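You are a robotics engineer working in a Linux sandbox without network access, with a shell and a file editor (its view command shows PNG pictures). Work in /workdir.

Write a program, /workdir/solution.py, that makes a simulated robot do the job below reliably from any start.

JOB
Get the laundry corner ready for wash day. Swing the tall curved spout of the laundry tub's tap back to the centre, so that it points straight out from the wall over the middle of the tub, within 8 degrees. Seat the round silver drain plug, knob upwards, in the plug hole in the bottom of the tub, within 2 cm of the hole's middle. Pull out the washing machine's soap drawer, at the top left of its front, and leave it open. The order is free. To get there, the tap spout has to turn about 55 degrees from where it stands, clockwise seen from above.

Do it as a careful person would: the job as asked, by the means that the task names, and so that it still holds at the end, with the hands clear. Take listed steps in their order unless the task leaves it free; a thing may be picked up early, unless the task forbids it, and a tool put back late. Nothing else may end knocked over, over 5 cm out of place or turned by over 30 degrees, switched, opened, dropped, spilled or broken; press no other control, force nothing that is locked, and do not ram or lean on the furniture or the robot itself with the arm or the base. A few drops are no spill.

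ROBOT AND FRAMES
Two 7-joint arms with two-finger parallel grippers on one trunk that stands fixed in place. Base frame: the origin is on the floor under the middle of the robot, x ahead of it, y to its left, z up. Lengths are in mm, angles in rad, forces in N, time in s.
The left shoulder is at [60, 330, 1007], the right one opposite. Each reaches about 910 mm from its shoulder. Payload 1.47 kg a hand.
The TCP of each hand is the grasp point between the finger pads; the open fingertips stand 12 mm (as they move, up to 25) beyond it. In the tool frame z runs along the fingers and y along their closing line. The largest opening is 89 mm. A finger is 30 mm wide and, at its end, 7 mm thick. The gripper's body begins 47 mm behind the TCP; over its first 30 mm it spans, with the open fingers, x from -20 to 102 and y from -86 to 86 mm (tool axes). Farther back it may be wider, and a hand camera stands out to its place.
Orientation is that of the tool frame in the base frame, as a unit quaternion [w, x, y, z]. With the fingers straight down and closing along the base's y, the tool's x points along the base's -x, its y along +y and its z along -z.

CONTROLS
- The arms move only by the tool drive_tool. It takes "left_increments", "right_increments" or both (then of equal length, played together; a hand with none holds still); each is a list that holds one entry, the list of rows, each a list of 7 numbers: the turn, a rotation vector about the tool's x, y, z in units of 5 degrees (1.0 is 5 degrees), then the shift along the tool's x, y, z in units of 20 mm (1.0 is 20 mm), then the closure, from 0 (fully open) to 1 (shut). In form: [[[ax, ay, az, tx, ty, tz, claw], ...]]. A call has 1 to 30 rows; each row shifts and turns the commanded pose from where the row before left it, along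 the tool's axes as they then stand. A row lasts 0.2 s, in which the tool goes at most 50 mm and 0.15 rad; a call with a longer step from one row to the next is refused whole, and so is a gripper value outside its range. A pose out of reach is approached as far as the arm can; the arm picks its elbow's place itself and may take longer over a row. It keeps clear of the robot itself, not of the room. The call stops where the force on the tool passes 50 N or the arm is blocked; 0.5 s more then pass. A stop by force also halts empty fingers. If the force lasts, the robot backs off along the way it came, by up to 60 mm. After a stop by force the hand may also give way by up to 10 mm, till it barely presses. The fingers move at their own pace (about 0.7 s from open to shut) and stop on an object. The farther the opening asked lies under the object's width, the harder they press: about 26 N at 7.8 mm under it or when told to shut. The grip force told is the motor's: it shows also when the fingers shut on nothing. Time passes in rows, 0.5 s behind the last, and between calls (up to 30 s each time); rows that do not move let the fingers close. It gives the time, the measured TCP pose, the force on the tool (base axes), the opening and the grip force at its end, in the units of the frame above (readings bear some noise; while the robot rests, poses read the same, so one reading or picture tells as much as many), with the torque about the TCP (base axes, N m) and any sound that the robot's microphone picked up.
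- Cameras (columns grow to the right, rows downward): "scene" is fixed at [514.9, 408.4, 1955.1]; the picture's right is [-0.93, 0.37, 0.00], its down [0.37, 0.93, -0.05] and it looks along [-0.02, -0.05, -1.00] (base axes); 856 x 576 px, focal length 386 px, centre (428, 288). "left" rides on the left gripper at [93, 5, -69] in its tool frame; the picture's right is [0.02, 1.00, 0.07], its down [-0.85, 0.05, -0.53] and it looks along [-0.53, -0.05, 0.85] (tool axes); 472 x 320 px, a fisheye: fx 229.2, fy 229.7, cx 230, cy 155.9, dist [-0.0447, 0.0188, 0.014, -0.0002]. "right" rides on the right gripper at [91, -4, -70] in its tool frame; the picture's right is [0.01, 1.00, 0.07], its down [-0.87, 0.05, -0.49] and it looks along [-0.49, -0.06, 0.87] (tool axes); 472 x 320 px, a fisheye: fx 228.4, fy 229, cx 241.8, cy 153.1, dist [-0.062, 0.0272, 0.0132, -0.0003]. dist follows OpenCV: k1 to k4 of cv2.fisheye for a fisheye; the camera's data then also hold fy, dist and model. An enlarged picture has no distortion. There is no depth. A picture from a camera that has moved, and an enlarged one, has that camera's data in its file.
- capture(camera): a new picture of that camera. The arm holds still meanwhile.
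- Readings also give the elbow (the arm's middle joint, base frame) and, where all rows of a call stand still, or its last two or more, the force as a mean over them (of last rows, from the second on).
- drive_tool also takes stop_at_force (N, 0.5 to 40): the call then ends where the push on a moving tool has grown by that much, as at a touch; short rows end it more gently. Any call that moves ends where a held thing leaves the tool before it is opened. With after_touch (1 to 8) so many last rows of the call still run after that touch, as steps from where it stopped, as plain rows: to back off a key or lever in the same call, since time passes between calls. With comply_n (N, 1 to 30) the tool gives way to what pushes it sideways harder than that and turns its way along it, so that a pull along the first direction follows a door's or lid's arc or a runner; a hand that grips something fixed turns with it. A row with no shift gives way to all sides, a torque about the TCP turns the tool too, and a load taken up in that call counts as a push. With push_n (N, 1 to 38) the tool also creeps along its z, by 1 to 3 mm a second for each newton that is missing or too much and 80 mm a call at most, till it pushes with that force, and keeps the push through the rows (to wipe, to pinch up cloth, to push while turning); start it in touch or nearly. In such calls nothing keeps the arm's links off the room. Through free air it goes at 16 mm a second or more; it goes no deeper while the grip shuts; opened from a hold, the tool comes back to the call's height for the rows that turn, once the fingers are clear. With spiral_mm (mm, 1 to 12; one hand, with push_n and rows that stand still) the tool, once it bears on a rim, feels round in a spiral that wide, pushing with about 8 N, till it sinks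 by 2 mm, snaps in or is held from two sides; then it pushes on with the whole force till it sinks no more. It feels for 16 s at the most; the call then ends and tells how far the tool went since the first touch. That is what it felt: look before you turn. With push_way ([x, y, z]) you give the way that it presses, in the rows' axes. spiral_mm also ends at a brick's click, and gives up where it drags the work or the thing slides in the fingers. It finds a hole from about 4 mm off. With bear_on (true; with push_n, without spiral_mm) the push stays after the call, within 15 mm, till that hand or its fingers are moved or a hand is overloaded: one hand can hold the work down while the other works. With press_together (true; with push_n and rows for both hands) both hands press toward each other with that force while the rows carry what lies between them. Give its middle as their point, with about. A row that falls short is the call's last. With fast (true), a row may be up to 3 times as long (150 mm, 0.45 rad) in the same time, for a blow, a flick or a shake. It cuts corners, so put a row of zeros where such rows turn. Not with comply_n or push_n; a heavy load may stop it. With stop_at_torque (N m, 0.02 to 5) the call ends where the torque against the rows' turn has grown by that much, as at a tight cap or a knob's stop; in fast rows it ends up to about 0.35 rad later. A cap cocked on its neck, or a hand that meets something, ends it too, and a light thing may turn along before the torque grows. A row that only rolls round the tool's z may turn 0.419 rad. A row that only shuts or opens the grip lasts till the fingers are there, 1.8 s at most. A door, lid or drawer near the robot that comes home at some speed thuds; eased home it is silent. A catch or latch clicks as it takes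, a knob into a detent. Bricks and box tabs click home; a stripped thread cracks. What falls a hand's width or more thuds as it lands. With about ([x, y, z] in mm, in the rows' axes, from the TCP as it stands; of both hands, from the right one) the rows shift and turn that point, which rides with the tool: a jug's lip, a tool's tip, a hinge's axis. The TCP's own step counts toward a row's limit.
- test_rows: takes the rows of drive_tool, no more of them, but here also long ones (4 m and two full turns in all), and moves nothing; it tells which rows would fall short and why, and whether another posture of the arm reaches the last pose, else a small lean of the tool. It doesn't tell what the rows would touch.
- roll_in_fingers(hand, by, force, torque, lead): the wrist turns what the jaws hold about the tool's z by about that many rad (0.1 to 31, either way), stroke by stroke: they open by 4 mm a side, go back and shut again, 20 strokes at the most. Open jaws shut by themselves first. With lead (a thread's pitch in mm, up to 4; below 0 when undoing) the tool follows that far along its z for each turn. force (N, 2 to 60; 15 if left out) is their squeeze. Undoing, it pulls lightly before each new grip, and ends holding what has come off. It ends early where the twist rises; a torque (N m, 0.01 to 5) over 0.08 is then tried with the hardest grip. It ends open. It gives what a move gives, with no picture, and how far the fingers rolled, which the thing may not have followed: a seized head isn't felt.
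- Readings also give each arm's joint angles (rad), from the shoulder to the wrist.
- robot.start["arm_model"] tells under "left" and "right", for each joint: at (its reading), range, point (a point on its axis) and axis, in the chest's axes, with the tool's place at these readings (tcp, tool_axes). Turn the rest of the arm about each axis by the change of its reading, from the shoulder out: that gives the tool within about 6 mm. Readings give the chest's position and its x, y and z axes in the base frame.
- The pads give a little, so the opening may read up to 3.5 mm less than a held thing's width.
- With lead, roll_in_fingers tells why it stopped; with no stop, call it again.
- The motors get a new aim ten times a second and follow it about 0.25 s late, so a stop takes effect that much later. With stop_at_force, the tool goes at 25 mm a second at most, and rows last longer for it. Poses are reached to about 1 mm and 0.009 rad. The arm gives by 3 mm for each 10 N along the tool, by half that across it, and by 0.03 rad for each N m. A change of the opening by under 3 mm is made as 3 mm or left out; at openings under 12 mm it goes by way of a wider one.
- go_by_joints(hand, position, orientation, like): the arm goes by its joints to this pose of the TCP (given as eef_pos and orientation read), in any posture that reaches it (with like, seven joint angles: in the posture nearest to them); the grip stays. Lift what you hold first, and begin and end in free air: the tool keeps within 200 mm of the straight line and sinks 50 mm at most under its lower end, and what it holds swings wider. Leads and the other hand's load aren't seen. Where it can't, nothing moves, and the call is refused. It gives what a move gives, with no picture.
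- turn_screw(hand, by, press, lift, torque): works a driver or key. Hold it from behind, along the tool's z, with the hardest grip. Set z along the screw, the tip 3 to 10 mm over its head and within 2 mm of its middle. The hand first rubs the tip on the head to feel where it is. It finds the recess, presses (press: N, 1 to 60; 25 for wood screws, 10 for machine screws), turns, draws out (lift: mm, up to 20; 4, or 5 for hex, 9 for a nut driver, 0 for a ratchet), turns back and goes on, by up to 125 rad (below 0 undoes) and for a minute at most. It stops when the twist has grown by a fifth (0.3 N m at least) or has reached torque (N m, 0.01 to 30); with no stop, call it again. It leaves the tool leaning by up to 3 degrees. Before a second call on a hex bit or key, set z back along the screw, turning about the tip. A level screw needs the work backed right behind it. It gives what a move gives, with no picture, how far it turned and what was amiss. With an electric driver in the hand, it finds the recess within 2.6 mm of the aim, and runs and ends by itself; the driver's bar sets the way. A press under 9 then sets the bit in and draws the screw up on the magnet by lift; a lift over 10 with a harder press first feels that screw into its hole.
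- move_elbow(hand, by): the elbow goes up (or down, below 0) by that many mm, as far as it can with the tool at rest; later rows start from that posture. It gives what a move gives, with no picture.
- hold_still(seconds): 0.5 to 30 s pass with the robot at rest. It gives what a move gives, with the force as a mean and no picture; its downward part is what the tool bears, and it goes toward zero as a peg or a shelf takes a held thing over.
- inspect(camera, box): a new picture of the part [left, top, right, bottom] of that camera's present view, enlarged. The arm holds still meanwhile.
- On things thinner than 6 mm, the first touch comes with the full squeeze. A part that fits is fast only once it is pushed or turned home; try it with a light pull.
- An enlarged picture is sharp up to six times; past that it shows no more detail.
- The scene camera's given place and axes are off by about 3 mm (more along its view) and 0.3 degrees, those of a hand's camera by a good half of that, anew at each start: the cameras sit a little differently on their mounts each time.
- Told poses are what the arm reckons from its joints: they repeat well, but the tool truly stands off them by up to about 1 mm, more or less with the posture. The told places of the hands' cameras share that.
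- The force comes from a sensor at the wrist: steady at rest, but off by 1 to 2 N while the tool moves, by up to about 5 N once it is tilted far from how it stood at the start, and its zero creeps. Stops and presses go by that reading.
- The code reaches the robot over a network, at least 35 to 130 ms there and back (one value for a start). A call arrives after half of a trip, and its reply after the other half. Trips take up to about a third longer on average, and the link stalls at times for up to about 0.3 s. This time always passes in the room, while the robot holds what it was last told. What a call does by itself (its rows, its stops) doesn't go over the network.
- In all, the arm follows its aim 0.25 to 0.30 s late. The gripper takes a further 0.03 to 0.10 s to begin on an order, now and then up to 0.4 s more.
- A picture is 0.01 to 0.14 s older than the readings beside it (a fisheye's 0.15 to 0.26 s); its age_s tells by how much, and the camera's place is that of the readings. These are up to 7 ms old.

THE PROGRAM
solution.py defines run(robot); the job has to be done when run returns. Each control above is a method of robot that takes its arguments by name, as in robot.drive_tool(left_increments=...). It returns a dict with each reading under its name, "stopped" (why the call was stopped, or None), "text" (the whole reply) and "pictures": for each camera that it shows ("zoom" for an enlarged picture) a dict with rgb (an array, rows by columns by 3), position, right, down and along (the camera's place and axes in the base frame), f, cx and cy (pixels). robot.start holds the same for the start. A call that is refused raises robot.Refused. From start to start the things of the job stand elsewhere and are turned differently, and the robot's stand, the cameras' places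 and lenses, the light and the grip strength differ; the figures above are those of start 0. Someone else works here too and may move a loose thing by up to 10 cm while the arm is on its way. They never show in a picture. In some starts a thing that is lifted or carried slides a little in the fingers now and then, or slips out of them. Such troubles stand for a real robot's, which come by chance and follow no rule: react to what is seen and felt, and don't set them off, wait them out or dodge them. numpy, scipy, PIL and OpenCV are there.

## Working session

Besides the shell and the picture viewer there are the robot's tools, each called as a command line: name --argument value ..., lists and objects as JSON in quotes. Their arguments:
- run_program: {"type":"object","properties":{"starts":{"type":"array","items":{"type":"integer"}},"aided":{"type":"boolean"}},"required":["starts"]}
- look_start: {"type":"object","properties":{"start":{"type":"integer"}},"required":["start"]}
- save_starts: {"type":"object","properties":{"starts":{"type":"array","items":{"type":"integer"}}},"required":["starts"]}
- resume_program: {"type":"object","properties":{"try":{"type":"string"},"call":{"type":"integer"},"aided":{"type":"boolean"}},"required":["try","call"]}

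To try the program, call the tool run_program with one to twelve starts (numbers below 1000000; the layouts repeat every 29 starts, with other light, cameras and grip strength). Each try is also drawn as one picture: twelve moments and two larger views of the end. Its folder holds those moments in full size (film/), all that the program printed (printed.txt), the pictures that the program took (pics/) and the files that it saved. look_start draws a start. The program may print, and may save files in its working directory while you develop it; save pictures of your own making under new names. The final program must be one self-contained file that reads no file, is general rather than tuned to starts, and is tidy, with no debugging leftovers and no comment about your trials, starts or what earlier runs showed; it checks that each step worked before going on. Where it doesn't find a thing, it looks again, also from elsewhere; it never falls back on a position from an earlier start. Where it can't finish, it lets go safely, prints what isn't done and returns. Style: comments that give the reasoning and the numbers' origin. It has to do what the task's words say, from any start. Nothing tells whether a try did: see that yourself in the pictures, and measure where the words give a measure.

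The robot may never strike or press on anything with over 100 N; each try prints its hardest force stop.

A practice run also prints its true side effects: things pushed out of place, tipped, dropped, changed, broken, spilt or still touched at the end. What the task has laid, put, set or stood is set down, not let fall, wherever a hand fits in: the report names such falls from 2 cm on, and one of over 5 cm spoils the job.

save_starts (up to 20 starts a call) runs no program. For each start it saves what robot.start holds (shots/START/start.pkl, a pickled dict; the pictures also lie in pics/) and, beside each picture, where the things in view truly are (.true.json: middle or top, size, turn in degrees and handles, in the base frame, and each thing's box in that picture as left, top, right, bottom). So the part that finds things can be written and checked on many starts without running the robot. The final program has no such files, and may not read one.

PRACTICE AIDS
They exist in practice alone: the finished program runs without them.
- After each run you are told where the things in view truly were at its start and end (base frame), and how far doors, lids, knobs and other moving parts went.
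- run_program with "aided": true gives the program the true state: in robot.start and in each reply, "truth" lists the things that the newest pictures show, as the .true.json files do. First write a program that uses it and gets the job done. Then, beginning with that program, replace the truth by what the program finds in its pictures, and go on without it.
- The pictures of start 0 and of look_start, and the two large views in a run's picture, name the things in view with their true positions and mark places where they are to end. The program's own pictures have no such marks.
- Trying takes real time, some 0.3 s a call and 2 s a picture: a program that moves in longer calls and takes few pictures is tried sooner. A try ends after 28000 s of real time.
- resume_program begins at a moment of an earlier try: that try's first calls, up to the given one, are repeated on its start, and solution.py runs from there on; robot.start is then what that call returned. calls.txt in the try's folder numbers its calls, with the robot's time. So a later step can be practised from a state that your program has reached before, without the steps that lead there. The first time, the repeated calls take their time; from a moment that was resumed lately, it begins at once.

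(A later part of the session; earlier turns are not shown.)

```bash
cd /workdir && ls -la . src dev runs && wc -l src/* && cat src/a_head.py src/b_see.py
```

```text
.:
total 96
drwxr-xr-x   9 agent agent  4096 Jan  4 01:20 .
drwxr-xr-x  22 root  root   4096 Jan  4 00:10 ..
drwxr-xr-x   2 agent agent  4096 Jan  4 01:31 __pycache__
drwxr-xr-x   2 agent agent  4096 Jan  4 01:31 dev
drwxr-xr-x   2 agent agent  4096 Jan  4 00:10 pics
drwxr-xr-x   7 agent agent  4096 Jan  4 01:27 runs
drwxr-xr-x 122 agent agent  4096 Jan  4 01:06 shots
-rw-r--r--   1 agent agent 57389 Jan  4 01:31 solution.py
drwxr-xr-x   2 agent agent  4096 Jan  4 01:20 src
drwxr-xr-x   3 agent agent  4096 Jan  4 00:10 start0

dev:
total 14584
drwxr-xr-x 2 agent agent    4096 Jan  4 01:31 .
drwxr-xr-x 9 agent agent    4096 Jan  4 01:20 ..
-rwxr-xr-x 1 agent agent     199 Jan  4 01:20 build.sh
-rw-r--r-- 1 agent agent    5888 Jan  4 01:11 camfix.npy
-rw-r--r-- 1 agent agent     482 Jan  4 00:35 common.py
-rw-r--r-- 1 agent agent    1401 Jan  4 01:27 exp1.py
-rw-r--r-- 1 agent agent    2607 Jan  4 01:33 f0.txt
-rw-r--r-- 1 agent agent    2337 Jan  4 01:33 f1.txt
-rw-r--r-- 1 agent agent    3503 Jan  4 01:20 fake.py
-rw-r--r-- 1 agent agent     503 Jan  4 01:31 fake_stubs.py
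-rw-r--r-- 1 agent agent    1659 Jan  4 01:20 hook.py
-rw-r--r-- 1 agent agent     694 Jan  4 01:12 kin0.py
-rw-r--r-- 1 agent agent    2471 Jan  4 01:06 lib0.py
-rw-r--r-- 1 agent agent 1307315 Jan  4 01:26 m.png
-rw-r--r-- 1 agent agent 4483927 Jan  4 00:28 m0.png
-rw-r--r-- 1 agent agent 4524953 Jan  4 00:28 m1.png
-rw-r--r-- 1 agent agent 4520081 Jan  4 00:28 m2.png
-rw-r--r-- 1 agent agent    2325 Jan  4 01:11 meas.py
-rw-r--r-- 1 agent agent     642 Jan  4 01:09 mont.py
-rw-r--r-- 1 agent agent    2260 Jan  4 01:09 ortho.py
-rw-r--r-- 1 agent agent    1142 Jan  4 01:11 ortho2.py
-rw-r--r-- 1 agent agent    2874 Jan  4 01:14 ov.py
-rw-r--r-- 1 agent agent     952 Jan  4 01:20 t_ik.py
-rw-r--r-- 1 agent agent     982 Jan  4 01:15 t_see.py
-rw-r--r-- 1 agent agent    2539 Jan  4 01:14 tri.py

runs:
total 28
drwxr-xr-x 7 agent agent 4096 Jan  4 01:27 .
drwxr-xr-x 9 agent agent 4096 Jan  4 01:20 ..
drwxr-xr-x 4 agent agent 4096 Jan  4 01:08 007_start0
drwxr-xr-x 4 agent agent 4096 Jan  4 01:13 008_start0
drwxr-xr-x 4 agent agent 4096 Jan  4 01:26 009_start0
drwxr-xr-x 4 agent agent 4096 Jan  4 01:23 009_start2
drwxr-xr-x 4 agent agent 4096 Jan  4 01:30 010_start2

src:
total 76
drwxr-xr-x 2 agent agent  4096 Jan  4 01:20 .
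drwxr-xr-x 9 agent agent  4096 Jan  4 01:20 ..
-rw-r--r-- 1 agent agent  2506 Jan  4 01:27 a_head.py
-rw-r--r-- 1 agent agent 12111 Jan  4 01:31 b_see.py
-rw-r--r-- 1 agent agent  8430 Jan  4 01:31 c_arm.py
-rw-r--r-- 1 agent agent 13936 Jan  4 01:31 d_body.py
-rw-r--r-- 1 agent agent  4310 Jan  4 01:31 e_find.py
-rw-r--r-- 1 agent agent 14437 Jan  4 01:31 f_steps.py
   65 src/a_head.py
  230 src/b_see.py
  168 src/c_arm.py
  262 src/d_body.py
   92 src/e_find.py
  315 src/f_steps.py
 1132 total
"""Get the laundry corner ready: centre the tap's spout, seat the plug, pull out the soap drawer.

The tub and the washing machine are found by fitting their outlines to the pictures. That gives
the "corner frame": origin in the middle of the plug hole, x along the wall towards the machine,
y into the wall, z up. Spout, plug and drawer are each looked for just before they are handled,
and looked at again afterwards. The arms don't avoid the room by themselves, so every move is
first tried on a model of the arm and the furniture. Lengths are in mm.
"""
import itertools

import cv2
import numpy as np
from scipy.ndimage import map_coordinates
from scipy.optimize import least_squares
from scipy.spatial.distance import cdist
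from scipy.spatial.transform import Rotation

X, Y, Z = np.eye(3)
HANDS = ("left", "right")
WIDE = 89                           # the jaws' largest opening

# Shapes of the things in the corner frame, triangulated from pictures of them.
RIM_Z, RIM_WIDTH = 320, 9
TUB_HALF, TUB_FRONT, TUB_BACK = 278, -275, 208
WALL_Y, SIDE_WALL_X = 325, -425
DRAIN_RINGS = (20.4, 30.7, 45.0)    # the black gap's two edges, and the chrome ring's outside
TOP_Z = 300                         # the machine's top
TOP_LEFT, TOP_RIGHT, TOP_FRONT, TOP_BACK = 407, 1003, -272, 277
PIVOT = np.array([0.0, 272, 0])     # the spout's upright axis
SPOUT_REACH, SPOUT_BEND_Z, SPOUT_MOUTH_Z, TUBE_R = 190, 565, 520, 11
PANEL_X, PANEL_Z = (416, 624), (172, 270)     # the drawer's front panel
PANEL_Y, PANEL_THICK = -274, 14               # its face, when shut
LEDGE_X, LEDGE_Z, LEDGE_DEPTH = (461, 579), (193, 217), 24    # its handle, a level ledge
PLUG_R, PLUG_RIM_Z, KNOB_Z, KNOB_WIDTH = 34, 4, 23, 19.5


# ---------------------------------------------------------------- geometry

def unit(v):
    return v / (np.linalg.norm(v, axis=-1, keepdims=True) + 1e-12)


def turn(axis, degrees):
    return Rotation.from_rotvec(np.radians(degrees) * axis).as_matrix()


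def bearing(v):
    return np.degrees(np.arctan2(v[1], v[0]))


class Frame:
    """An upright frame, given in the robot's base frame."""

    def __init__(self, x, y, z, yaw):
        self.numbers = np.array([x, y, z, yaw], float)
        self.origin, self.axes = self.numbers[:3], turn(Z, yaw)
        self.matrix = np.r_[np.c_[self.axes, self.origin], [[0, 0, 0, 1]]]

    def to_base(self, points):
        return points @ self.axes.T + self.origin

    def from_base(self, points):
        return (points - self.origin) @ self.axes


# ---------------------------------------------------------------- outlines
# An outline is an array with a row for each point: its place (3), the edge's direction (3) and
# the direction in which the picture gets lighter across the edge (3; zero where either may be).

def line(a, b, light=0 * X, step=10):
    a, b = np.array(a, float), np.array(b, float)
    points = np.linspace(a, b, max(2, int(np.linalg.norm(b - a) / step)))
    return np.hstack([points, np.tile(np.r_[unit(b - a), light], (len(points), 1))])


def ring(radius, z=0, light_outside=0, count=48):
    angles = np.linspace(0, 2 * np.pi, count, endpoint=False)
    out = np.c_[np.cos(angles), np.sin(angles), 0 * angles]
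    return np.hstack([radius * out + z * Z, np.cross(Z, out), light_outside * out])


def moved(outline, shift, axes=np.eye(3)):
    result = (outline.reshape(-1, 3) @ axes.T).reshape(-1, 9)
    result[:, :3] += shift
    return result


def furniture_outline():
    """The machine's top and the tub's rim, both lighter than what lies beside them."""
    left, right, front, back = TOP_LEFT, TOP_RIGHT, TOP_FRONT, TOP_BACK
    edges = [line((left, front, TOP_Z), (left, back, TOP_Z), X),
             line((right, front, TOP_Z), (right, back, TOP_Z), -X),
             line((left, front, TOP_Z), (right, front, TOP_Z), Y),
             line((left, back, TOP_Z), (right, back, TOP_Z), -Y)]
    for inset, sign in ((0, 1), (RIM_WIDTH, -1)):
        x, y, corner = TUB_HALF - inset, TUB_FRONT + inset, 35    # the corners are rounded
        edges += [line((-x, y + corner, RIM_Z), (-x, TUB_BACK - corner, RIM_Z), sign * X),
                  line((x, y + corner, RIM_Z), (x, TUB_BACK - corner, RIM_Z), -sign * X),
                  line((corner - x, y, RIM_Z), (x - corner, y, RIM_Z), sign * Y)]
    return np.vstack(edges)


def spout_axis(angle):
    """Points along the middle of the spout; at angle 0 it points straight out from the wall."""
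    r = SPOUT_REACH / 2
    bend = np.linspace(0, np.pi, 25)
    out = np.r_[np.zeros(8), r - r * np.cos(bend), np.full(4, 2 * r)]
    up = np.r_[np.linspace(420, SPOUT_BEND_Z, 9)[:-1], SPOUT_BEND_Z + r * np.sin(bend),
               np.linspace(SPOUT_BEND_Z, SPOUT_MOUTH_Z, 5)[1:]]
    return PIVOT + np.outer(out, turn(Z, angle) @ -Y) + np.outer(up, Z)


def spout_outline(angle, eye):
    """Both sides of the spout's tube as they are seen from the eye."""
    middle = spout_axis(angle)
    along = unit(np.gradient(middle, axis=0))
    side = unit(np.cross(along, middle - eye))
    return np.vstack([np.hstack([middle + s * side, along, 0 * side]) for s in (TUBE_R, -TUBE_R)])


def drawer_outline(opening):
    """The edges of the drawer's panel and handle that show from in front and above."""
    (left, right), top = PANEL_X, PANEL_Z[1]
    face, tip = PANEL_Y - opening, PANEL_Y - opening - LEDGE_DEPTH
    edges = [line((left, y, top), (right, y, top), step=6) for y in (face, face + PANEL_THICK)]
    edges += [line((LEDGE_X[0], y, z), (LEDGE_X[1], y, z), step=4)
              for y, z in ((face, LEDGE_Z[1]), (tip, LEDGE_Z[1]), (tip, LEDGE_Z[0]))]
    edges += [line((x, face, LEDGE_Z[1]), (x, tip, LEDGE_Z[1]), step=3) for x in LEDGE_X]
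    return np.vstack(edges)


FURNITURE = furniture_outline()
DRAIN = np.vstack([ring(DRAIN_RINGS[0], 0, -1, 24), ring(DRAIN_RINGS[1], 0, 1, 24)])
PLUG, KNOB = ring(PLUG_R, PLUG_RIM_Z), ring(KNOB_WIDTH / 2, KNOB_Z)


# ---------------------------------------------------------------- seeing

class View:
    """A picture, with its camera's place and axes expressed in a given frame."""

    def __init__(self, picture, frame):
        self.picture, self.frame = picture, frame
        self.eye = frame.from_base(np.array(picture["position"], float))
        self.axes = np.array([picture[k] for k in ("right", "down", "along")]) @ frame.axes
        self.rgb = np.asarray(picture["rgb"], np.float32)
        # Slopes of the logarithm don't depend on how bright the light is.
        grey = cv2.GaussianBlur(np.log(self.rgb.mean(axis=2) + 15), (0, 0), 0.8)
        self.slopes = np.gradient(grey)[::-1]

    def pixels(self, points):
        p = self.picture
        x, y, z = np.moveaxis((points - self.eye) @ self.axes.T, -1, 0)
        if p.get("model") == "fisheye":
            r = np.hypot(x, y) + 1e-9
            a = np.arctan2(r, z)
            scale = a * (1 + sum(k * a ** (2 * i + 2) for i, k in enumerate(p["dist"]))) / r
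        else:
            scale = 1 / np.maximum(z, 1)
        # The picture's centre is counted from a pixel's corner, an array index from its middle.
        return np.stack([p["cx"] + p["f"] * x * scale,
                         p["cy"] + p.get("fy", p["f"]) * y * scale], axis=-1) - 0.5

    def plan(self, low, high, z, step):
        """The level plane at height z as if seen from above, and the places of its pixels."""
        x, y = np.meshgrid(np.arange(low[0], high[0], step), np.arange(low[1], high[1], step))
        places = np.dstack([x, y, np.full(x.shape, float(z))])
        shrink = step * self.picture["f"] / np.linalg.norm(places.mean(axis=(0, 1)) - self.eye)
        source = cv2.GaussianBlur(self.rgb, (0, 0), max(0.5, shrink / 2))
        return cv2.remap(source, self.pixels(places).astype(np.float32), None,
                         cv2.INTER_LINEAR, borderValue=(np.nan,) * 3), places

    def _trace(self, outline):
        """An outline's pixels, their normals (towards the light side) and which have such a side."""
        at = self.pixels(outline[:, :3])
        along = unit(self.pixels(outline[:, :3] + outline[:, 3:6]) - at)
        normal = along[:, ::-1] * [1, -1]
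        light = ((self.pixels(outline[:, :3] + outline[:, 6:]) - at) * normal).sum(axis=1)
        return at, np.where(light[:, None] < 0, -normal, normal), outline[:, 6:].any(axis=1)

    def _slope(self, at):
        return np.stack([map_coordinates(s, [at[..., 1], at[..., 0]], order=1)
                         for s in self.slopes], axis=-1)

    def support(self, outline, faint=0.015):
        """How well edges follow the outline: 1 if all along, about 0 on clutter or on nothing."""
        at, normal, sided = self._trace(outline)
        slope = self._slope(at)
        across, whole = (slope * normal).sum(axis=1), (slope ** 2).sum(axis=1)
        agree = (2 * across ** 2 - whole) / (whole + faint ** 2)
        return np.where(sided & (across < 0), -abs(agree), agree).mean()

    def fit(self, outline_of, numbers, reaches=(6, 3, 2)):
        """Change the numbers until outline_of(numbers) lies on the edges within reach (pixels)."""
        numbers = first = np.array(numbers, float)
        for reach in reaches:
            at, normal, sided = self._trace(outline_of(numbers))
            offsets = np.linspace(-reach, reach, 41)
            probes = at[:, None] + offsets[:, None] * normal[:, None]
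            across = (self._slope(probes) * normal[:, None]).sum(axis=2)
            across = np.where(sided[:, None], across, abs(across))
            best = across.argmax(axis=1)
            seen = (across.max(axis=1) > 0.008) & (best > 0) & (best < len(offsets) - 1)
            edge = probes[np.arange(len(best)), best]

            def misfit(n):
                # The faint pull towards the first guess holds what the edges leave open.
                off = ((self.pixels(outline_of(n)[:, :3]) - edge) * normal).sum(axis=1)
                return np.r_[off[seen], 0.02 * (n - first)]

            numbers = least_squares(misfit, numbers, loss="cauchy", f_scale=reach / 4).x
        return numbers

    def search(self, outlines, low, high, z, step, count):
        """Slide level outlines over a plane; gives the best matches as (outline's index, place)."""
        image, places = self.plan(low, high, z, step)
        gy, gx = np.nan_to_num(np.gradient(np.log(image.mean(axis=2) + 15)))
        colour = np.nan_to_num(colourfulness(image))
        # Doubling the slope's angle makes both senses of an edge count alike. All that is
        # searched for is white, grey or silver, so edges beside strong colour don't count.
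        field = (gx + 1j * gy) ** 2 / (gx ** 2 + gy ** 2 + 0.02 ** 2)
        field *= cv2.dilate(colour, np.ones((3, 3))) < 0.45
        field = np.dstack([field.real, field.imag]).astype(np.float32)
        found = []
        for index, outline in enumerate(outlines):
            cells = np.round(outline[:, :2] / step).astype(int)
            half = abs(cells).max()
            across = -(outline[:, 3] + 1j * outline[:, 4]) ** 2 / len(outline)
            stamp = np.zeros((2 * half + 1, 2 * half + 1, 2), np.float32)
            np.add.at(stamp, (cells[:, 1] + half, cells[:, 0] + half),
                      np.c_[across.real, across.imag])
            padded = np.pad(field, ((half, half), (half, half), (0, 0)))
            match = cv2.matchTemplate(padded, stamp, cv2.TM_CCORR)
            peaks = match == cv2.dilate(match, np.ones((9, 9)))
            values, spots = match[peaks], places[peaks]
            found += [(values[i], index, spots[i]) for i in np.argsort(-values)[:count]]
        return [entry[1:] for entry in sorted(found, key=lambda entry: -entry[0])[:count]]


def colourfulness(image):
    """Saturation, with the picture's colour cast (that of its median pixel) taken out."""
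    seen = image[np.isfinite(image[..., 0])] + 10
    even = (image + 10) / (np.median(unit(seen), axis=0) if len(seen) else 1)
    return 1 - even.min(axis=2) / even.max(axis=2)


def fit_corner(picture, guess):
    """The corner frame as this picture shows it, and how well the picture supports it."""
    view = View(picture, Frame(0, 0, 0, 0))

    def outline_of(n):
        return moved(np.vstack([FURNITURE, DRAIN]), n[:3], turn(Z, n[3]))

    numbers = view.fit(outline_of, guess, (8, 5, 3, 2))
    return Frame(*numbers), view.support(outline_of(numbers))


def find_corner(picture):
    """Search all places within the arms' reach, and all headings, for the tub and the machine."""
    height = 850    # a washing machine's standard height; the fit then finds the true one
    yaws = np.arange(-180, 180, 2.0)
    middle = FURNITURE[:, :3].mean(axis=0) * [1, 1, 0] + TOP_Z * Z
    outlines = [moved(moved(FURNITURE, -middle), 0, turn(Z, yaw)) for yaw in yaws]
    view = View(picture, Frame(0, 0, 0, 0))
    fits = [fit_corner(picture, [*(place - turn(Z, yaws[i]) @ middle), yaws[i]])
            for i, place in view.search(outlines, (-700, -1400), (1500, 1400), height, 10, 6)]
    return max(fits, key=lambda fit: fit[1])


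def best_of(view, outline_of, values, least):
    """The value whose outline the picture supports best, or None if that is less than least."""
    support = np.array([view.support(outline_of(value)) for value in values])
    DBG("best", values[support.argmax()], support.max(), support[abs(values - values[support.argmax()]) > 6].max())
    return values[support.argmax()] if support.max() >= least else None


def plug_in(view, low, high, floor):
    """Where the plug stands, knob upwards, on this part of a level surface; None if nowhere."""
    middle = np.r_[np.add(low, high) / 2, floor]
    close = np.linalg.norm(view.eye - middle) < 260     # only then does its size tell its height
    found, best = None, 0.4
    for _, place in view.search([PLUG], low, high, floor + PLUG_RIM_Z, 1 if close else 1.5, 5):
        place = place - PLUG_RIM_Z * Z
        free = np.array([1, 1, close])
        place = place + free * view.fit(lambda n: moved(PLUG, place + free * n), 0 * Z, (4, 2))
        disc, knob = view.support(moved(PLUG, place)), view.support(moved(KNOB, place))
        # The drain is round and shiny too, but a plug hides the black ring where it covers it.
        covered = DRAIN[np.linalg.norm(DRAIN[:, :3] - place * [1, 1, 0], axis=1) < PLUG_R - 2]
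        bare = len(covered) > 8 and view.support(covered, 0.06) > 0.4
        DBG("  plug?", place, disc, knob, len(covered) and view.support(covered, 0.06)) if disc > 0.3 else (0)
        if disc > best and knob > 0.15 and abs(place[2] - floor) < 12 and not bare:
            found, best = place, disc
    return found
```

```bash
cd /workdir && cat src/c_arm.py src/d_body.py
```

```text
# ---------------------------------------------------------------- the arms and the room

# Balls that cover the left arm's silhouette (the right one is its mirror image), with all
# joints at zero: link, x, y, z from the shoulder, radius.
ARM_BALLS = np.array([
    (0, 0, 0, -225, 63), (0, 0, 0, -150, 50), (1, 0, 0, -85, 48), (1, 0, -75, -70, 50),
    (1, 0, -75, 0, 50), (2, 0, 5, 0, 52), (2, 0, 0, 70, 48), (2, 0, 0, 130, 48),
    (3, 10, -20, 200, 46), (3, 35, -20, 255, 44), (3, 52, 0, 293, 48), (4, 52, 85, 293, 50),
    (4, 15, 90, 335, 44), (4, -22, 85, 378, 48), (4, -25, 20, 378, 48), (4, -25, 0, 385, 46),
    (4, -25, 0, 430, 44), (5, -25, 0, 480, 44), (5, -25, 25, 530, 38), (5, -25, 60, 580, 36),
    (5, -25, 60, 635, 42), (6, -25, 0, 635, 44), (6, -60, -10, 628, 44), (6, -98, 0, 618, 46),
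    (6, -101, 0, 670, 42)], float)
# The same for the hand, in the tool frame: flange, body, camera and, last, the fingers.
HAND_BALLS = np.array([
    (0, 0, -165, 40), (0, 0, -130, 38), (0, 28, -92, 28), (0, -28, -92, 28), (0, 55, -60, 24),
    (0, -55, -60, 24), (50, 0, -97, 16), (93, 0, -74, 24),
    (0, 62, -35, 24), (0, -62, -35, 24), (0, 45, 3, 20), (0, -45, 3, 20), (0, 0, 8, 20)], float)
FINGER_BALLS = 5
FINGERTIP, FINGER_HALF = 24, 15     # beyond the TCP when nearly shut; half a finger's width
# The arm picks its own elbow, so its links get more room than the hand, whose place is exact.
ARM_ROOM, HAND_ROOM = 15, 6
STRETCHED = 0.45    # the elbow's angle is 0.40 at full stretch; below that it bends backwards

WALLS = 25          # the tub's sides lean in by this much towards its floor
ROOM_BOXES = np.array([
    [(-900, WALL_Y, -600), (2000, 900, 2000)],
    [(-900, -2000, -600), (SIDE_WALL_X, 900, 2000)],
    [(1110, -2000, -600), (2000, 900, 2000)],                       # counter and shelves
    [(450, -20, 1055), (2000, 900, 2000)],                          # wall cabinet
    [(SIDE_WALL_X, -740, 730), (-335, -410, 1000)],                 # fuse box
    [(SIDE_WALL_X, -370, -600), (-360, -325, 950)],                 # broom
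    [(810, 230, 300), (930, WALL_Y, 580)],                          # the machine's water valve
    [(-95, 240, RIM_Z), (95, WALL_Y, 450)],                         # hot and cold taps
    [(TOP_LEFT, TOP_FRONT, -600), (TOP_RIGHT, TOP_BACK, TOP_Z)],
    [(470, -330, -400), (980, TOP_FRONT, 115)],                     # its door
    [(670, -305, 195), (740, TOP_FRONT, 260)],                      # its dial
    [(-TUB_HALF, TUB_FRONT, -600), (TUB_HALF, WALL_Y, 0)],          # the tub's floor and sides
    [(-TUB_HALF, TUB_FRONT, 0), (WALLS - TUB_HALF, WALL_Y, RIM_Z)],
    [(TUB_HALF - WALLS, TUB_FRONT, 0), (TUB_HALF, WALL_Y, RIM_Z)],
    [(-TUB_HALF, TUB_FRONT, 0), (TUB_HALF, TUB_FRONT + WALLS, RIM_Z / 2)],
    [(-TUB_HALF, TUB_FRONT, 0), (TUB_HALF, TUB_FRONT + WALLS / 2, RIM_Z)],
    [(-TUB_HALF, TUB_BACK - WALLS, 0), (TUB_HALF, WALL_Y, RIM_Z)]], float)
TRUNK_BOXES = np.array([[(-130, -465, 700), (190, 465, 740)],       # base frame: plate, column
                        [(-110, -110, 0), (110, 110, 700)],
                        [(-125, -25, 740), (-75, 25, 2000)]], float)    # and mast


def box_distance(points, boxes):
    nearest = np.inf
    for low, high in boxes:
        gap = np.maximum(np.maximum(low - points, points - high), 0)
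        nearest = np.minimum(nearest, np.einsum("...i,...i", gap, gap))
    return np.sqrt(nearest)


def ball_distance(points, balls):
    flat = (cdist(points.reshape(-1, 3), balls[:, :3]) - balls[:, 3]).min(axis=1)
    return flat.reshape(points.shape[:-1])


def pose(position, z, x):
    """A tool pose as a 4 x 4 matrix, from where the fingers point (z) and the camera's side (x)."""
    z = unit(z)
    x = unit(x - z * (x @ z))
    matrix = np.eye(4)
    matrix[:3] = np.c_[x, np.cross(z, x), z, position]
    return matrix


def shifted(tool, by):
    result = tool.copy()
    result[:3, 3] += by
    return result


def backed(tool, distance):
    return shifted(tool, -distance * tool[:3, 2])


def turned(tool, about, degrees):
    """The pose turned round the upright through a point."""
    result = tool.copy()
    result[:3] = turn(Z, degrees) @ shifted(tool, -about)[:3]
    return shifted(result, about)


def between(a, b, count):
    """Evenly spaced poses after a, up to b."""
    twist = Rotation.from_matrix(a[:3, :3].T @ b[:3, :3]).as_rotvec()
    shares = np.arange(1, count + 1)[:, None] / count
    poses = np.tile(a, (count, 1, 1))
    poses[:, :3, :3] = a[:3, :3] @ Rotation.from_rotvec(shares * twist).as_matrix()
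    poses[:, :3, 3] += shares * (b - a)[:3, 3]
    return list(poses)


def finely(poses, step, angle):
    """The way through these poses, without the first, in steps of at most so many mm and rad."""
    way = []
    for a, b in zip(poses, poses[1:]):
        twist = Rotation.from_matrix(a[:3, :3].T @ b[:3, :3]).magnitude()
        way += between(a, b, int(max(np.linalg.norm((b - a)[:3, 3]) / step, twist / angle)) + 1)
    return way


class Arm:
    """One arm's kinematics in the base frame, for many postures (rows of joint angles) at once."""

    def __init__(self, start, hand):
        model, chest = start["arm_model"][hand], np.array(start["chest position"])
        self.low, self.high = np.array(model["range"]).T
        self.low[3] = STRETCHED
        self.points, self.axes = np.array(model["point"]) + chest, unit(np.array(model["axis"]))
        x, _, z = np.array(model["tool_axes"])
        self.tool = pose(np.array(model["tcp"]) + chest, z, x)
        # Turning every joint back by its reading gives the arm with all joints at zero.
        links, points, axes = self.links(-np.array([model["at"]]))
        self.points, self.axes, self.tool = points[0], axes[0], links[0, 7] @ self.tool
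        self.shoulder = self.points[0]
        mirror = [1, 1 if hand == "left" else -1, 1]
        self.centres = np.vstack([self.shoulder + ARM_BALLS[:, 1:4] * mirror,
                                  HAND_BALLS[:, :3] @ self.tool[:3, :3].T + self.tool[:3, 3]])
        self.owners = np.r_[ARM_BALLS[:, 0], np.full(len(HAND_BALLS), 7)].astype(int)
        self.radii = np.r_[ARM_BALLS[:, 4], HAND_BALLS[:, 3]]

    def links(self, q):
        """How each link has moved from zero, and each joint's point and axis."""
        links = np.tile(np.eye(4), (len(q), 8, 1, 1))
        for i, (point, axis) in enumerate(zip(self.points, self.axes)):
            cross, angle = np.cross(np.eye(3), axis), q[:, i, None, None]
            change = np.sin(angle) * cross + (1 - np.cos(angle)) * (cross @ cross)
            links[:, i + 1, :3, :3] += change
            links[:, i + 1, :3, 3] -= change @ point
            links[:, i + 1] = links[:, i] @ links[:, i + 1]
        turns = links[:, :7, :3, :3]
        return (links, np.einsum("njab,jb->nja", turns, self.points) + links[:, :7, :3, 3],
                np.einsum("njab,jb->nja", turns, self.axes))

    def tools(self, q):
        return self.links(q)[0][:, 7] @ self.tool

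    def balls(self, q):
        links = self.links(q)[0][:, self.owners]
        return np.einsum("njab,jb->nja", links[..., :3, :3], self.centres) + links[..., :3, 3]

    def reach(self, q, goals, rounds):
        """Postures near q with the tool at the goals (damped least squares), and which got there."""
        lever = 250     # mm that weigh as much as a radian: about the hand's length
        for remaining in range(rounds, -1, -1):
            links, points, axes = self.links(q)
            tools = links[:, 7] @ self.tool
            twist = goals[:, :3, :3] @ tools[:, :3, :3].transpose(0, 2, 1)
            sine = (twist - twist.transpose(0, 2, 1))[:, [2, 0, 1], [1, 2, 0]]
            angle = np.arctan2(np.linalg.norm(sine, axis=1), np.einsum("nii->n", twist) - 1)
            error = np.hstack([(goals - tools)[:, :3, 3] / lever, unit(sine) * angle[:, None]])
            if not remaining:
                return q, np.linalg.norm(error, axis=1) < 1 / lever
            rates = np.dstack([np.cross(axes, tools[:, None, :3, 3] - points) / lever, axes])
            square = rates.transpose(0, 2, 1) @ rates + 1e-3 * np.eye(6)
            step = (rates @ np.linalg.solve(square, error[..., None]))[..., 0]
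            step /= np.maximum(1, 2 * abs(step).max(axis=1, keepdims=True))
            q = np.clip(q + step, self.low, self.high)


class Trouble(Exception):
    """A step can't go on as planned."""


def other(hand):
    return "right" if hand == "left" else "left"


class Body:
    """The robot with its newest readings, moved and looking in the corner frame."""

    def __init__(self, robot):
        self.robot, self.readings = robot, dict(robot.start)
        self.arms = {hand: Arm(robot.start, hand) for hand in HANDS}
        self.frame = self.scene_frame = Frame(0, 0, 0, 0)
        self.closure, self.parked = dict.fromkeys(HANDS, 0.0), {"left"}
        self.first_joints = {hand: self.joints(hand) for hand in HANDS}
        self.first_tool = {hand: self.tool(hand) for hand in HANDS}
        self.commanded = dict(self.first_tool)      # base frame; rows count from these poses
        self.first_view = {camera: View(picture, self.frame)
                           for camera, picture in robot.start["pictures"].items()}
        self.random = np.random.default_rng(0)
        # What can change in the room, kept up to date by the steps.
        self.spout, self.drawer, self.loose = 0.0, 0.0, np.zeros((0, 4))

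    def joints(self, hand):
        return np.array(self.readings[hand + "_joint angles"], float)

    def width(self, hand):
        return self.readings[hand + "_width"]

    def shoulder(self, hand):
        return self.frame.from_base(self.arms[hand].shoulder)

    def tool(self, hand):
        x, _, z = Rotation.from_quat(np.roll(self.readings[hand + "_orientation"], -1)).as_matrix().T
        return np.linalg.inv(self.frame.matrix) @ pose(self.readings[hand + "_eef_pos"], z, x)

    # ---- planning

    def spare_room(self, hand, q, fingers=True):
        """For each posture, how much more room the arm has than it needs."""
        arm, idle = self.arms[hand], other(hand)
        used = slice(2, None if fingers else -FINGER_BALLS)     # the first two balls never move
        everything = arm.balls(q)
        centres, radii, owners = everything[:, used], arm.radii[used], arm.owners[used]
        here = self.frame.from_base(centres)
        drawer = [[(PANEL_X[0], PANEL_Y - self.drawer, PANEL_Z[0]),
                   (PANEL_X[1], PANEL_Y, PANEL_Z[1])]]
        spout = spout_axis(self.spout)[::2]
        other_arm = self.frame.from_base(self.arms[idle].balls(self.joints(idle)[None])[0])
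        balls = np.vstack([self.loose, np.c_[spout, np.full(len(spout), TUBE_R + 3)],
                           np.c_[other_arm, arm.radii + ARM_ROOM]])
        room = np.minimum(box_distance(here, np.vstack([ROOM_BOXES, drawer])),
                          ball_distance(here, balls))
        # The robot swerves near its own parts, so they get a wider berth.
        room = np.minimum(room, box_distance(centres, TRUNK_BOXES) - 10)
        inner, outer = arm.owners <= 2, owners >= 5
        gaps = np.linalg.norm(centres[:, outer, None] - everything[:, None, inner], axis=3)
        room[:, outer] = np.minimum(room[:, outer], (gaps - arm.radii[inner]).min(axis=2) - 10)
        return (room - radii - np.where(owners == 7, HAND_ROOM, ARM_ROOM)).min(axis=1)

    def rehearse(self, hand, q, ways):
        """Follow each way from its posture: a merit for each, -inf where that can't be done."""
        arm, goals = self.arms[hand], self.frame.matrix @ ways
        alive, worst = np.arange(len(q)), np.full((len(q), 3), np.inf)
        for k in range(ways.shape[1]):
            after, there = arm.reach(q, goals[alive, k], 6)
            room = self.spare_room(hand, after, fingers=False)
            play = np.minimum(after - arm.low, arm.high - after)
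            play[:, 3] += 0.1       # STRETCHED is no stop
            jump = abs(after - q).max(axis=1)
            worst[alive] = np.minimum(worst[alive], np.c_[room, play.min(axis=1), -jump])
            good = there & (room > 0) & (play.min(axis=1) > 0.08) & (jump < 0.8)
            q, alive = after[good], alive[good]
            if not len(alive):
                break
        # Room counts up to 35 mm and play in the joints up to 0.5 rad; fast joints count against.
        merit = np.full(len(ways), -np.inf)
        merit[alive] = np.minimum(worst[alive], [35, 0.5, 0]) @ [1, 40, 20]
        return merit

    def options(self, hand, ways, costs=0, seeds=8):
        """The ways (equally long lists of poses) that the arm can follow, best first.

        Each is given as (index of the way, posture to begin it in, merit).
        """
        arm, now, ways = self.arms[hand], self.joints(hand), np.array(ways)
        costs = np.broadcast_to(costs, len(ways))
        index = np.repeat(np.arange(len(ways)), seeds)
        first = self.frame.matrix @ ways[index, 0]
        # Seeds: the present posture, and elbow-up ones that face the goal, with any wrist.
        q = self.random.uniform([-0.8, 0, -1.2, 0.8, -2.5, -1, -2.5],
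                                [0.8, 1.2, 1.2, 2.2, 2.5, 2, 2.5], (len(index), 7))
        q[1::2, 2::2] *= 0.2
        q[:, 0] += np.radians(bearing((first[:, :3, 3] - arm.shoulder).T)) * arm.axes[0, 2]
        q[::seeds] = now
        q, there = arm.reach(q, first, 45)
        q, index = q[there], index[there]
        if not len(q):
            return []
        merit = self.rehearse(hand, q, ways[index]) - costs[index]
        merit -= 3 * np.linalg.norm((q - now) * [1, 1, 1, 1, 1, 1, 0.5], axis=1)
        return [(index[i], q[i], merit[i]) for i in np.argsort(-merit) if np.isfinite(merit[i])]

    def route(self, hand, goal):
        """Postures with free straight joint moves between them, from here to the goal, or None."""
        arm, ends = self.arms[hand], np.array([self.joints(hand), goal])
        at_ends = self.spare_room(hand, ends) - 3

        def free(a, b):
            q = np.linspace(a, b, int(abs(b - a).max() / 0.04) + 2)
            # Travel keeps 25 mm more room than work does, but for the last of the way to it.
            wanted = np.minimum(25, (at_ends + 40 * cdist(q, ends)).min(axis=1))
            return (self.spare_room(hand, q) >= wanted).all()

        if free(*ends):
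            return [goal]
        # Two trees grow from the ends towards random postures until they see each other.
        trees = [[[ends[0]]], [[ends[1]]]]
        for attempt in range(600):
            mine, theirs = trees[attempt % 2], trees[1 - attempt % 2]
            aim = self.random.normal(ends.mean(axis=0), 0.3 + attempt / 300 + ends.std(axis=0) / 2)
            aim = np.clip(aim, arm.low + 0.1, arm.high - 0.1)
            branch = min(mine, key=lambda b: np.linalg.norm(b[-1] - aim))
            new = branch[-1] + (aim - branch[-1]) * self.random.uniform(0.2, 1)
            if free(branch[-1], new):
                mine.append(branch + [new])
                facing = min(theirs, key=lambda b: np.linalg.norm(b[-1] - new))
                if free(new, facing[-1]):
                    stops = (mine[-1] + facing[::-1])[::-1 if attempt % 2 else 1]
                    for i in range(len(stops) - 2, 0, -1):
                        if free(stops[i - 1], stops[i + 1]):
                            del stops[i]
                    return stops[1:]
        return None

    # ---- moving

    def _note(self, hand, reply, way):
        """Take in the reply to a move along a way, and keep track of the commanded pose."""
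        self.readings.update(reply)
        self.parked.discard(hand)
        measured, self.commanded[hand] = self.frame.matrix @ self.tool(hand), way[-1]
        if "on the row's line" in reply["text"]:
            self.commanded[hand] = min(finely(way, 0.3, 0.01),
                                       key=lambda p: np.linalg.norm((p - measured)[:3, 3]))
        elif reply["stopped"] or "now the measured" in reply["text"]:
            self.commanded[hand] = measured
        return reply["stopped"]

    def _swing(self, hand, goal):
        """A straight joint move, halved while its tool strays further than go_by_joints allows."""
        now = self.joints(hand)
        tools = self.arms[hand].tools(np.linspace(now, goal, 15))
        places = tools[:, :3, 3]
        stray = np.linalg.norm(places - np.linspace(places[0], places[-1], 15), axis=1).max()
        if stray > 150 or places[[0, -1], 2].min() - places[:, 2].min() > 35:
            self._swing(hand, (now + goal) / 2)
            self._swing(hand, goal)
        elif abs(goal - now).max() > 0.01:
            quaternion = np.roll(Rotation.from_matrix(tools[-1, :3, :3]).as_quat(), 1)
            reply = self.robot.go_by_joints(hand=hand, position=places[-1].tolist(),
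                                            orientation=quaternion.tolist(), like=goal.tolist())
            stopped = self._note(hand, reply, tools)
            if stopped:
                raise Trouble(f"the {hand} arm was stopped on its way ({stopped})")

    def travel(self, hand, goal):
        """Go to a posture through free air; False if no way there is found."""
        stops = self.route(hand, goal)
        try:
            for stop in stops or []:
                self._swing(hand, stop)
        except self.robot.Refused:
            return False
        return stops is not None

    def begin(self, hand, options):
        """Go to the beginning of the best option that can be got to, and tell its way's index."""
        for index, q, _ in options[:6]:
            if self.travel(hand, q):
                return index
        raise Trouble(f"the {hand} arm finds no clear way there")

    def follow(self, hand, poses, step=30, **feel):
        """Drive the tool through the poses, step mm a row; gives why it was stopped, or None."""
        way = finely([self.commanded[hand], *(self.frame.matrix @ poses)], step,
                     min(0.14, step / 200))
        for part in (way[i:i + 30] for i in range(0, len(way), 30)):
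            rows = []
            for a, b in zip([self.commanded[hand], *part], part):
                change = np.linalg.inv(a) @ b
                twist = Rotation.from_matrix(change[:3, :3]).as_rotvec(degrees=True)
                rows.append(np.r_[twist / 5, change[:3, 3] / 20, self.closure[hand]].tolist())
            reply = self.robot.drive_tool(**{hand + "_increments": [rows]}, **feel)
            if self._note(hand, reply, [self.commanded[hand], *part]):
                return reply["stopped"]
            if np.linalg.norm(reply[hand + "_eef_pos"] - part[-1][:3, 3]) > 25:
                return "it fell short"
        return None

    def move(self, hand, poses, step=30):
        """Like follow, for ways on which nothing should be met."""
        stopped = self.follow(hand, poses, step)
        if stopped:
            raise Trouble(f"the {hand} hand was stopped ({stopped})")

    def touch(self, hand, goal):
        """Creep towards the goal until something is felt: 4 N, twice the sensor's error."""
        return self.follow(hand, [goal], 2.5, stop_at_force=4)

    def grip(self, hand, opening):
        """Set the jaws' opening (0 to squeeze) and tell the width that they come to."""
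        self.closure[hand] = max(0.0, 1 - opening / WIDE)
        rows = [[0] * 6 + [self.closure[hand]]] * 3     # the fingers may begin 0.5 s late
        reply = self.robot.drive_tool(**{hand + "_increments": [rows]})
        self._note(hand, reply, [self.commanded[hand]])
        return self.width(hand)

    def park(self, hand):
        """Out of the other arm's way: the left arm as it began, the right one on its own side."""
        if hand in self.parked:
            return
        if hand == "right" or not self.travel(hand, self.first_joints[hand]):
            ahead = self.frame.axes.T @ X
            sides = (-70, -55, -40) if hand == "right" else (0, 25, 50)
            ways = [[pose(self.shoulder(hand) + 320 * turn(Z, side) @ ahead + 150 * Z, -Z,
                          turn(Z, side + roll) @ ahead)]
                    for side in sides for roll in range(-135, 136, 45)]
            self.begin(hand, self.options(hand, ways))
        self.parked.add(hand)

    # ---- looking

    def look(self, camera, points):
        """An enlarged picture of the part of a camera's view that holds these points."""
        points, view = self.frame.to_base(points), self.first_view[camera]
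        if camera in HANDS:     # take the points along with the hand to where its first view was
            back = self.first_tool[camera] @ np.linalg.inv(self.frame.matrix @ self.tool(camera))
            points = points @ back[:3, :3].T + back[:3, 3]
        pixels, size = view.pixels(points), np.array(view.rgb.shape[1::-1])
        half = np.minimum(np.maximum(1.05 * np.ptp(pixels, axis=0), size[1] / 6), size) / 2
        middle = np.clip((pixels.min(axis=0) + pixels.max(axis=0)) / 2, half, size - half)
        box = np.r_[middle - half, middle + half].round().astype(int).tolist()
        # The scene camera's own error drops out in the frame that was fitted to its picture.
        return View(self.robot.inspect(camera=camera, box=box)["pictures"]["zoom"],
                    self.frame if camera in HANDS else self.scene_frame)

    def aim(self, hand, target, eye):
        """Bring the hand's camera to the eye, facing the target; False if it can't get there."""
        camera = (np.linalg.inv(self.first_tool[hand]) @ np.r_[self.first_view[hand].eye, 1])[:3]
        sight = pose(camera, turn(Y, -15) @ Z, X)   # this line of sight passes clear of the fingers
        ways = [[pose(eye, target - eye, turn(Z, roll) @ X) @ np.linalg.inv(sight)]
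                for roll in range(15, 360, 30)]
        self.park(other(hand))
        postures = [q for _, q, _ in self.options(hand, ways) if self.spare_room(hand, q[None]) > 10]
        return any(self.travel(hand, q) for q in postures[:3])

    def views(self, points, stations):
        """Pictures of the points from one station (camera, eye) after another, as they are asked for."""
        for camera, eye in stations:
            if camera == "scene" or self.aim(camera, points.mean(axis=0), np.array(eye, float)):
                yield self.look(camera, points)
```

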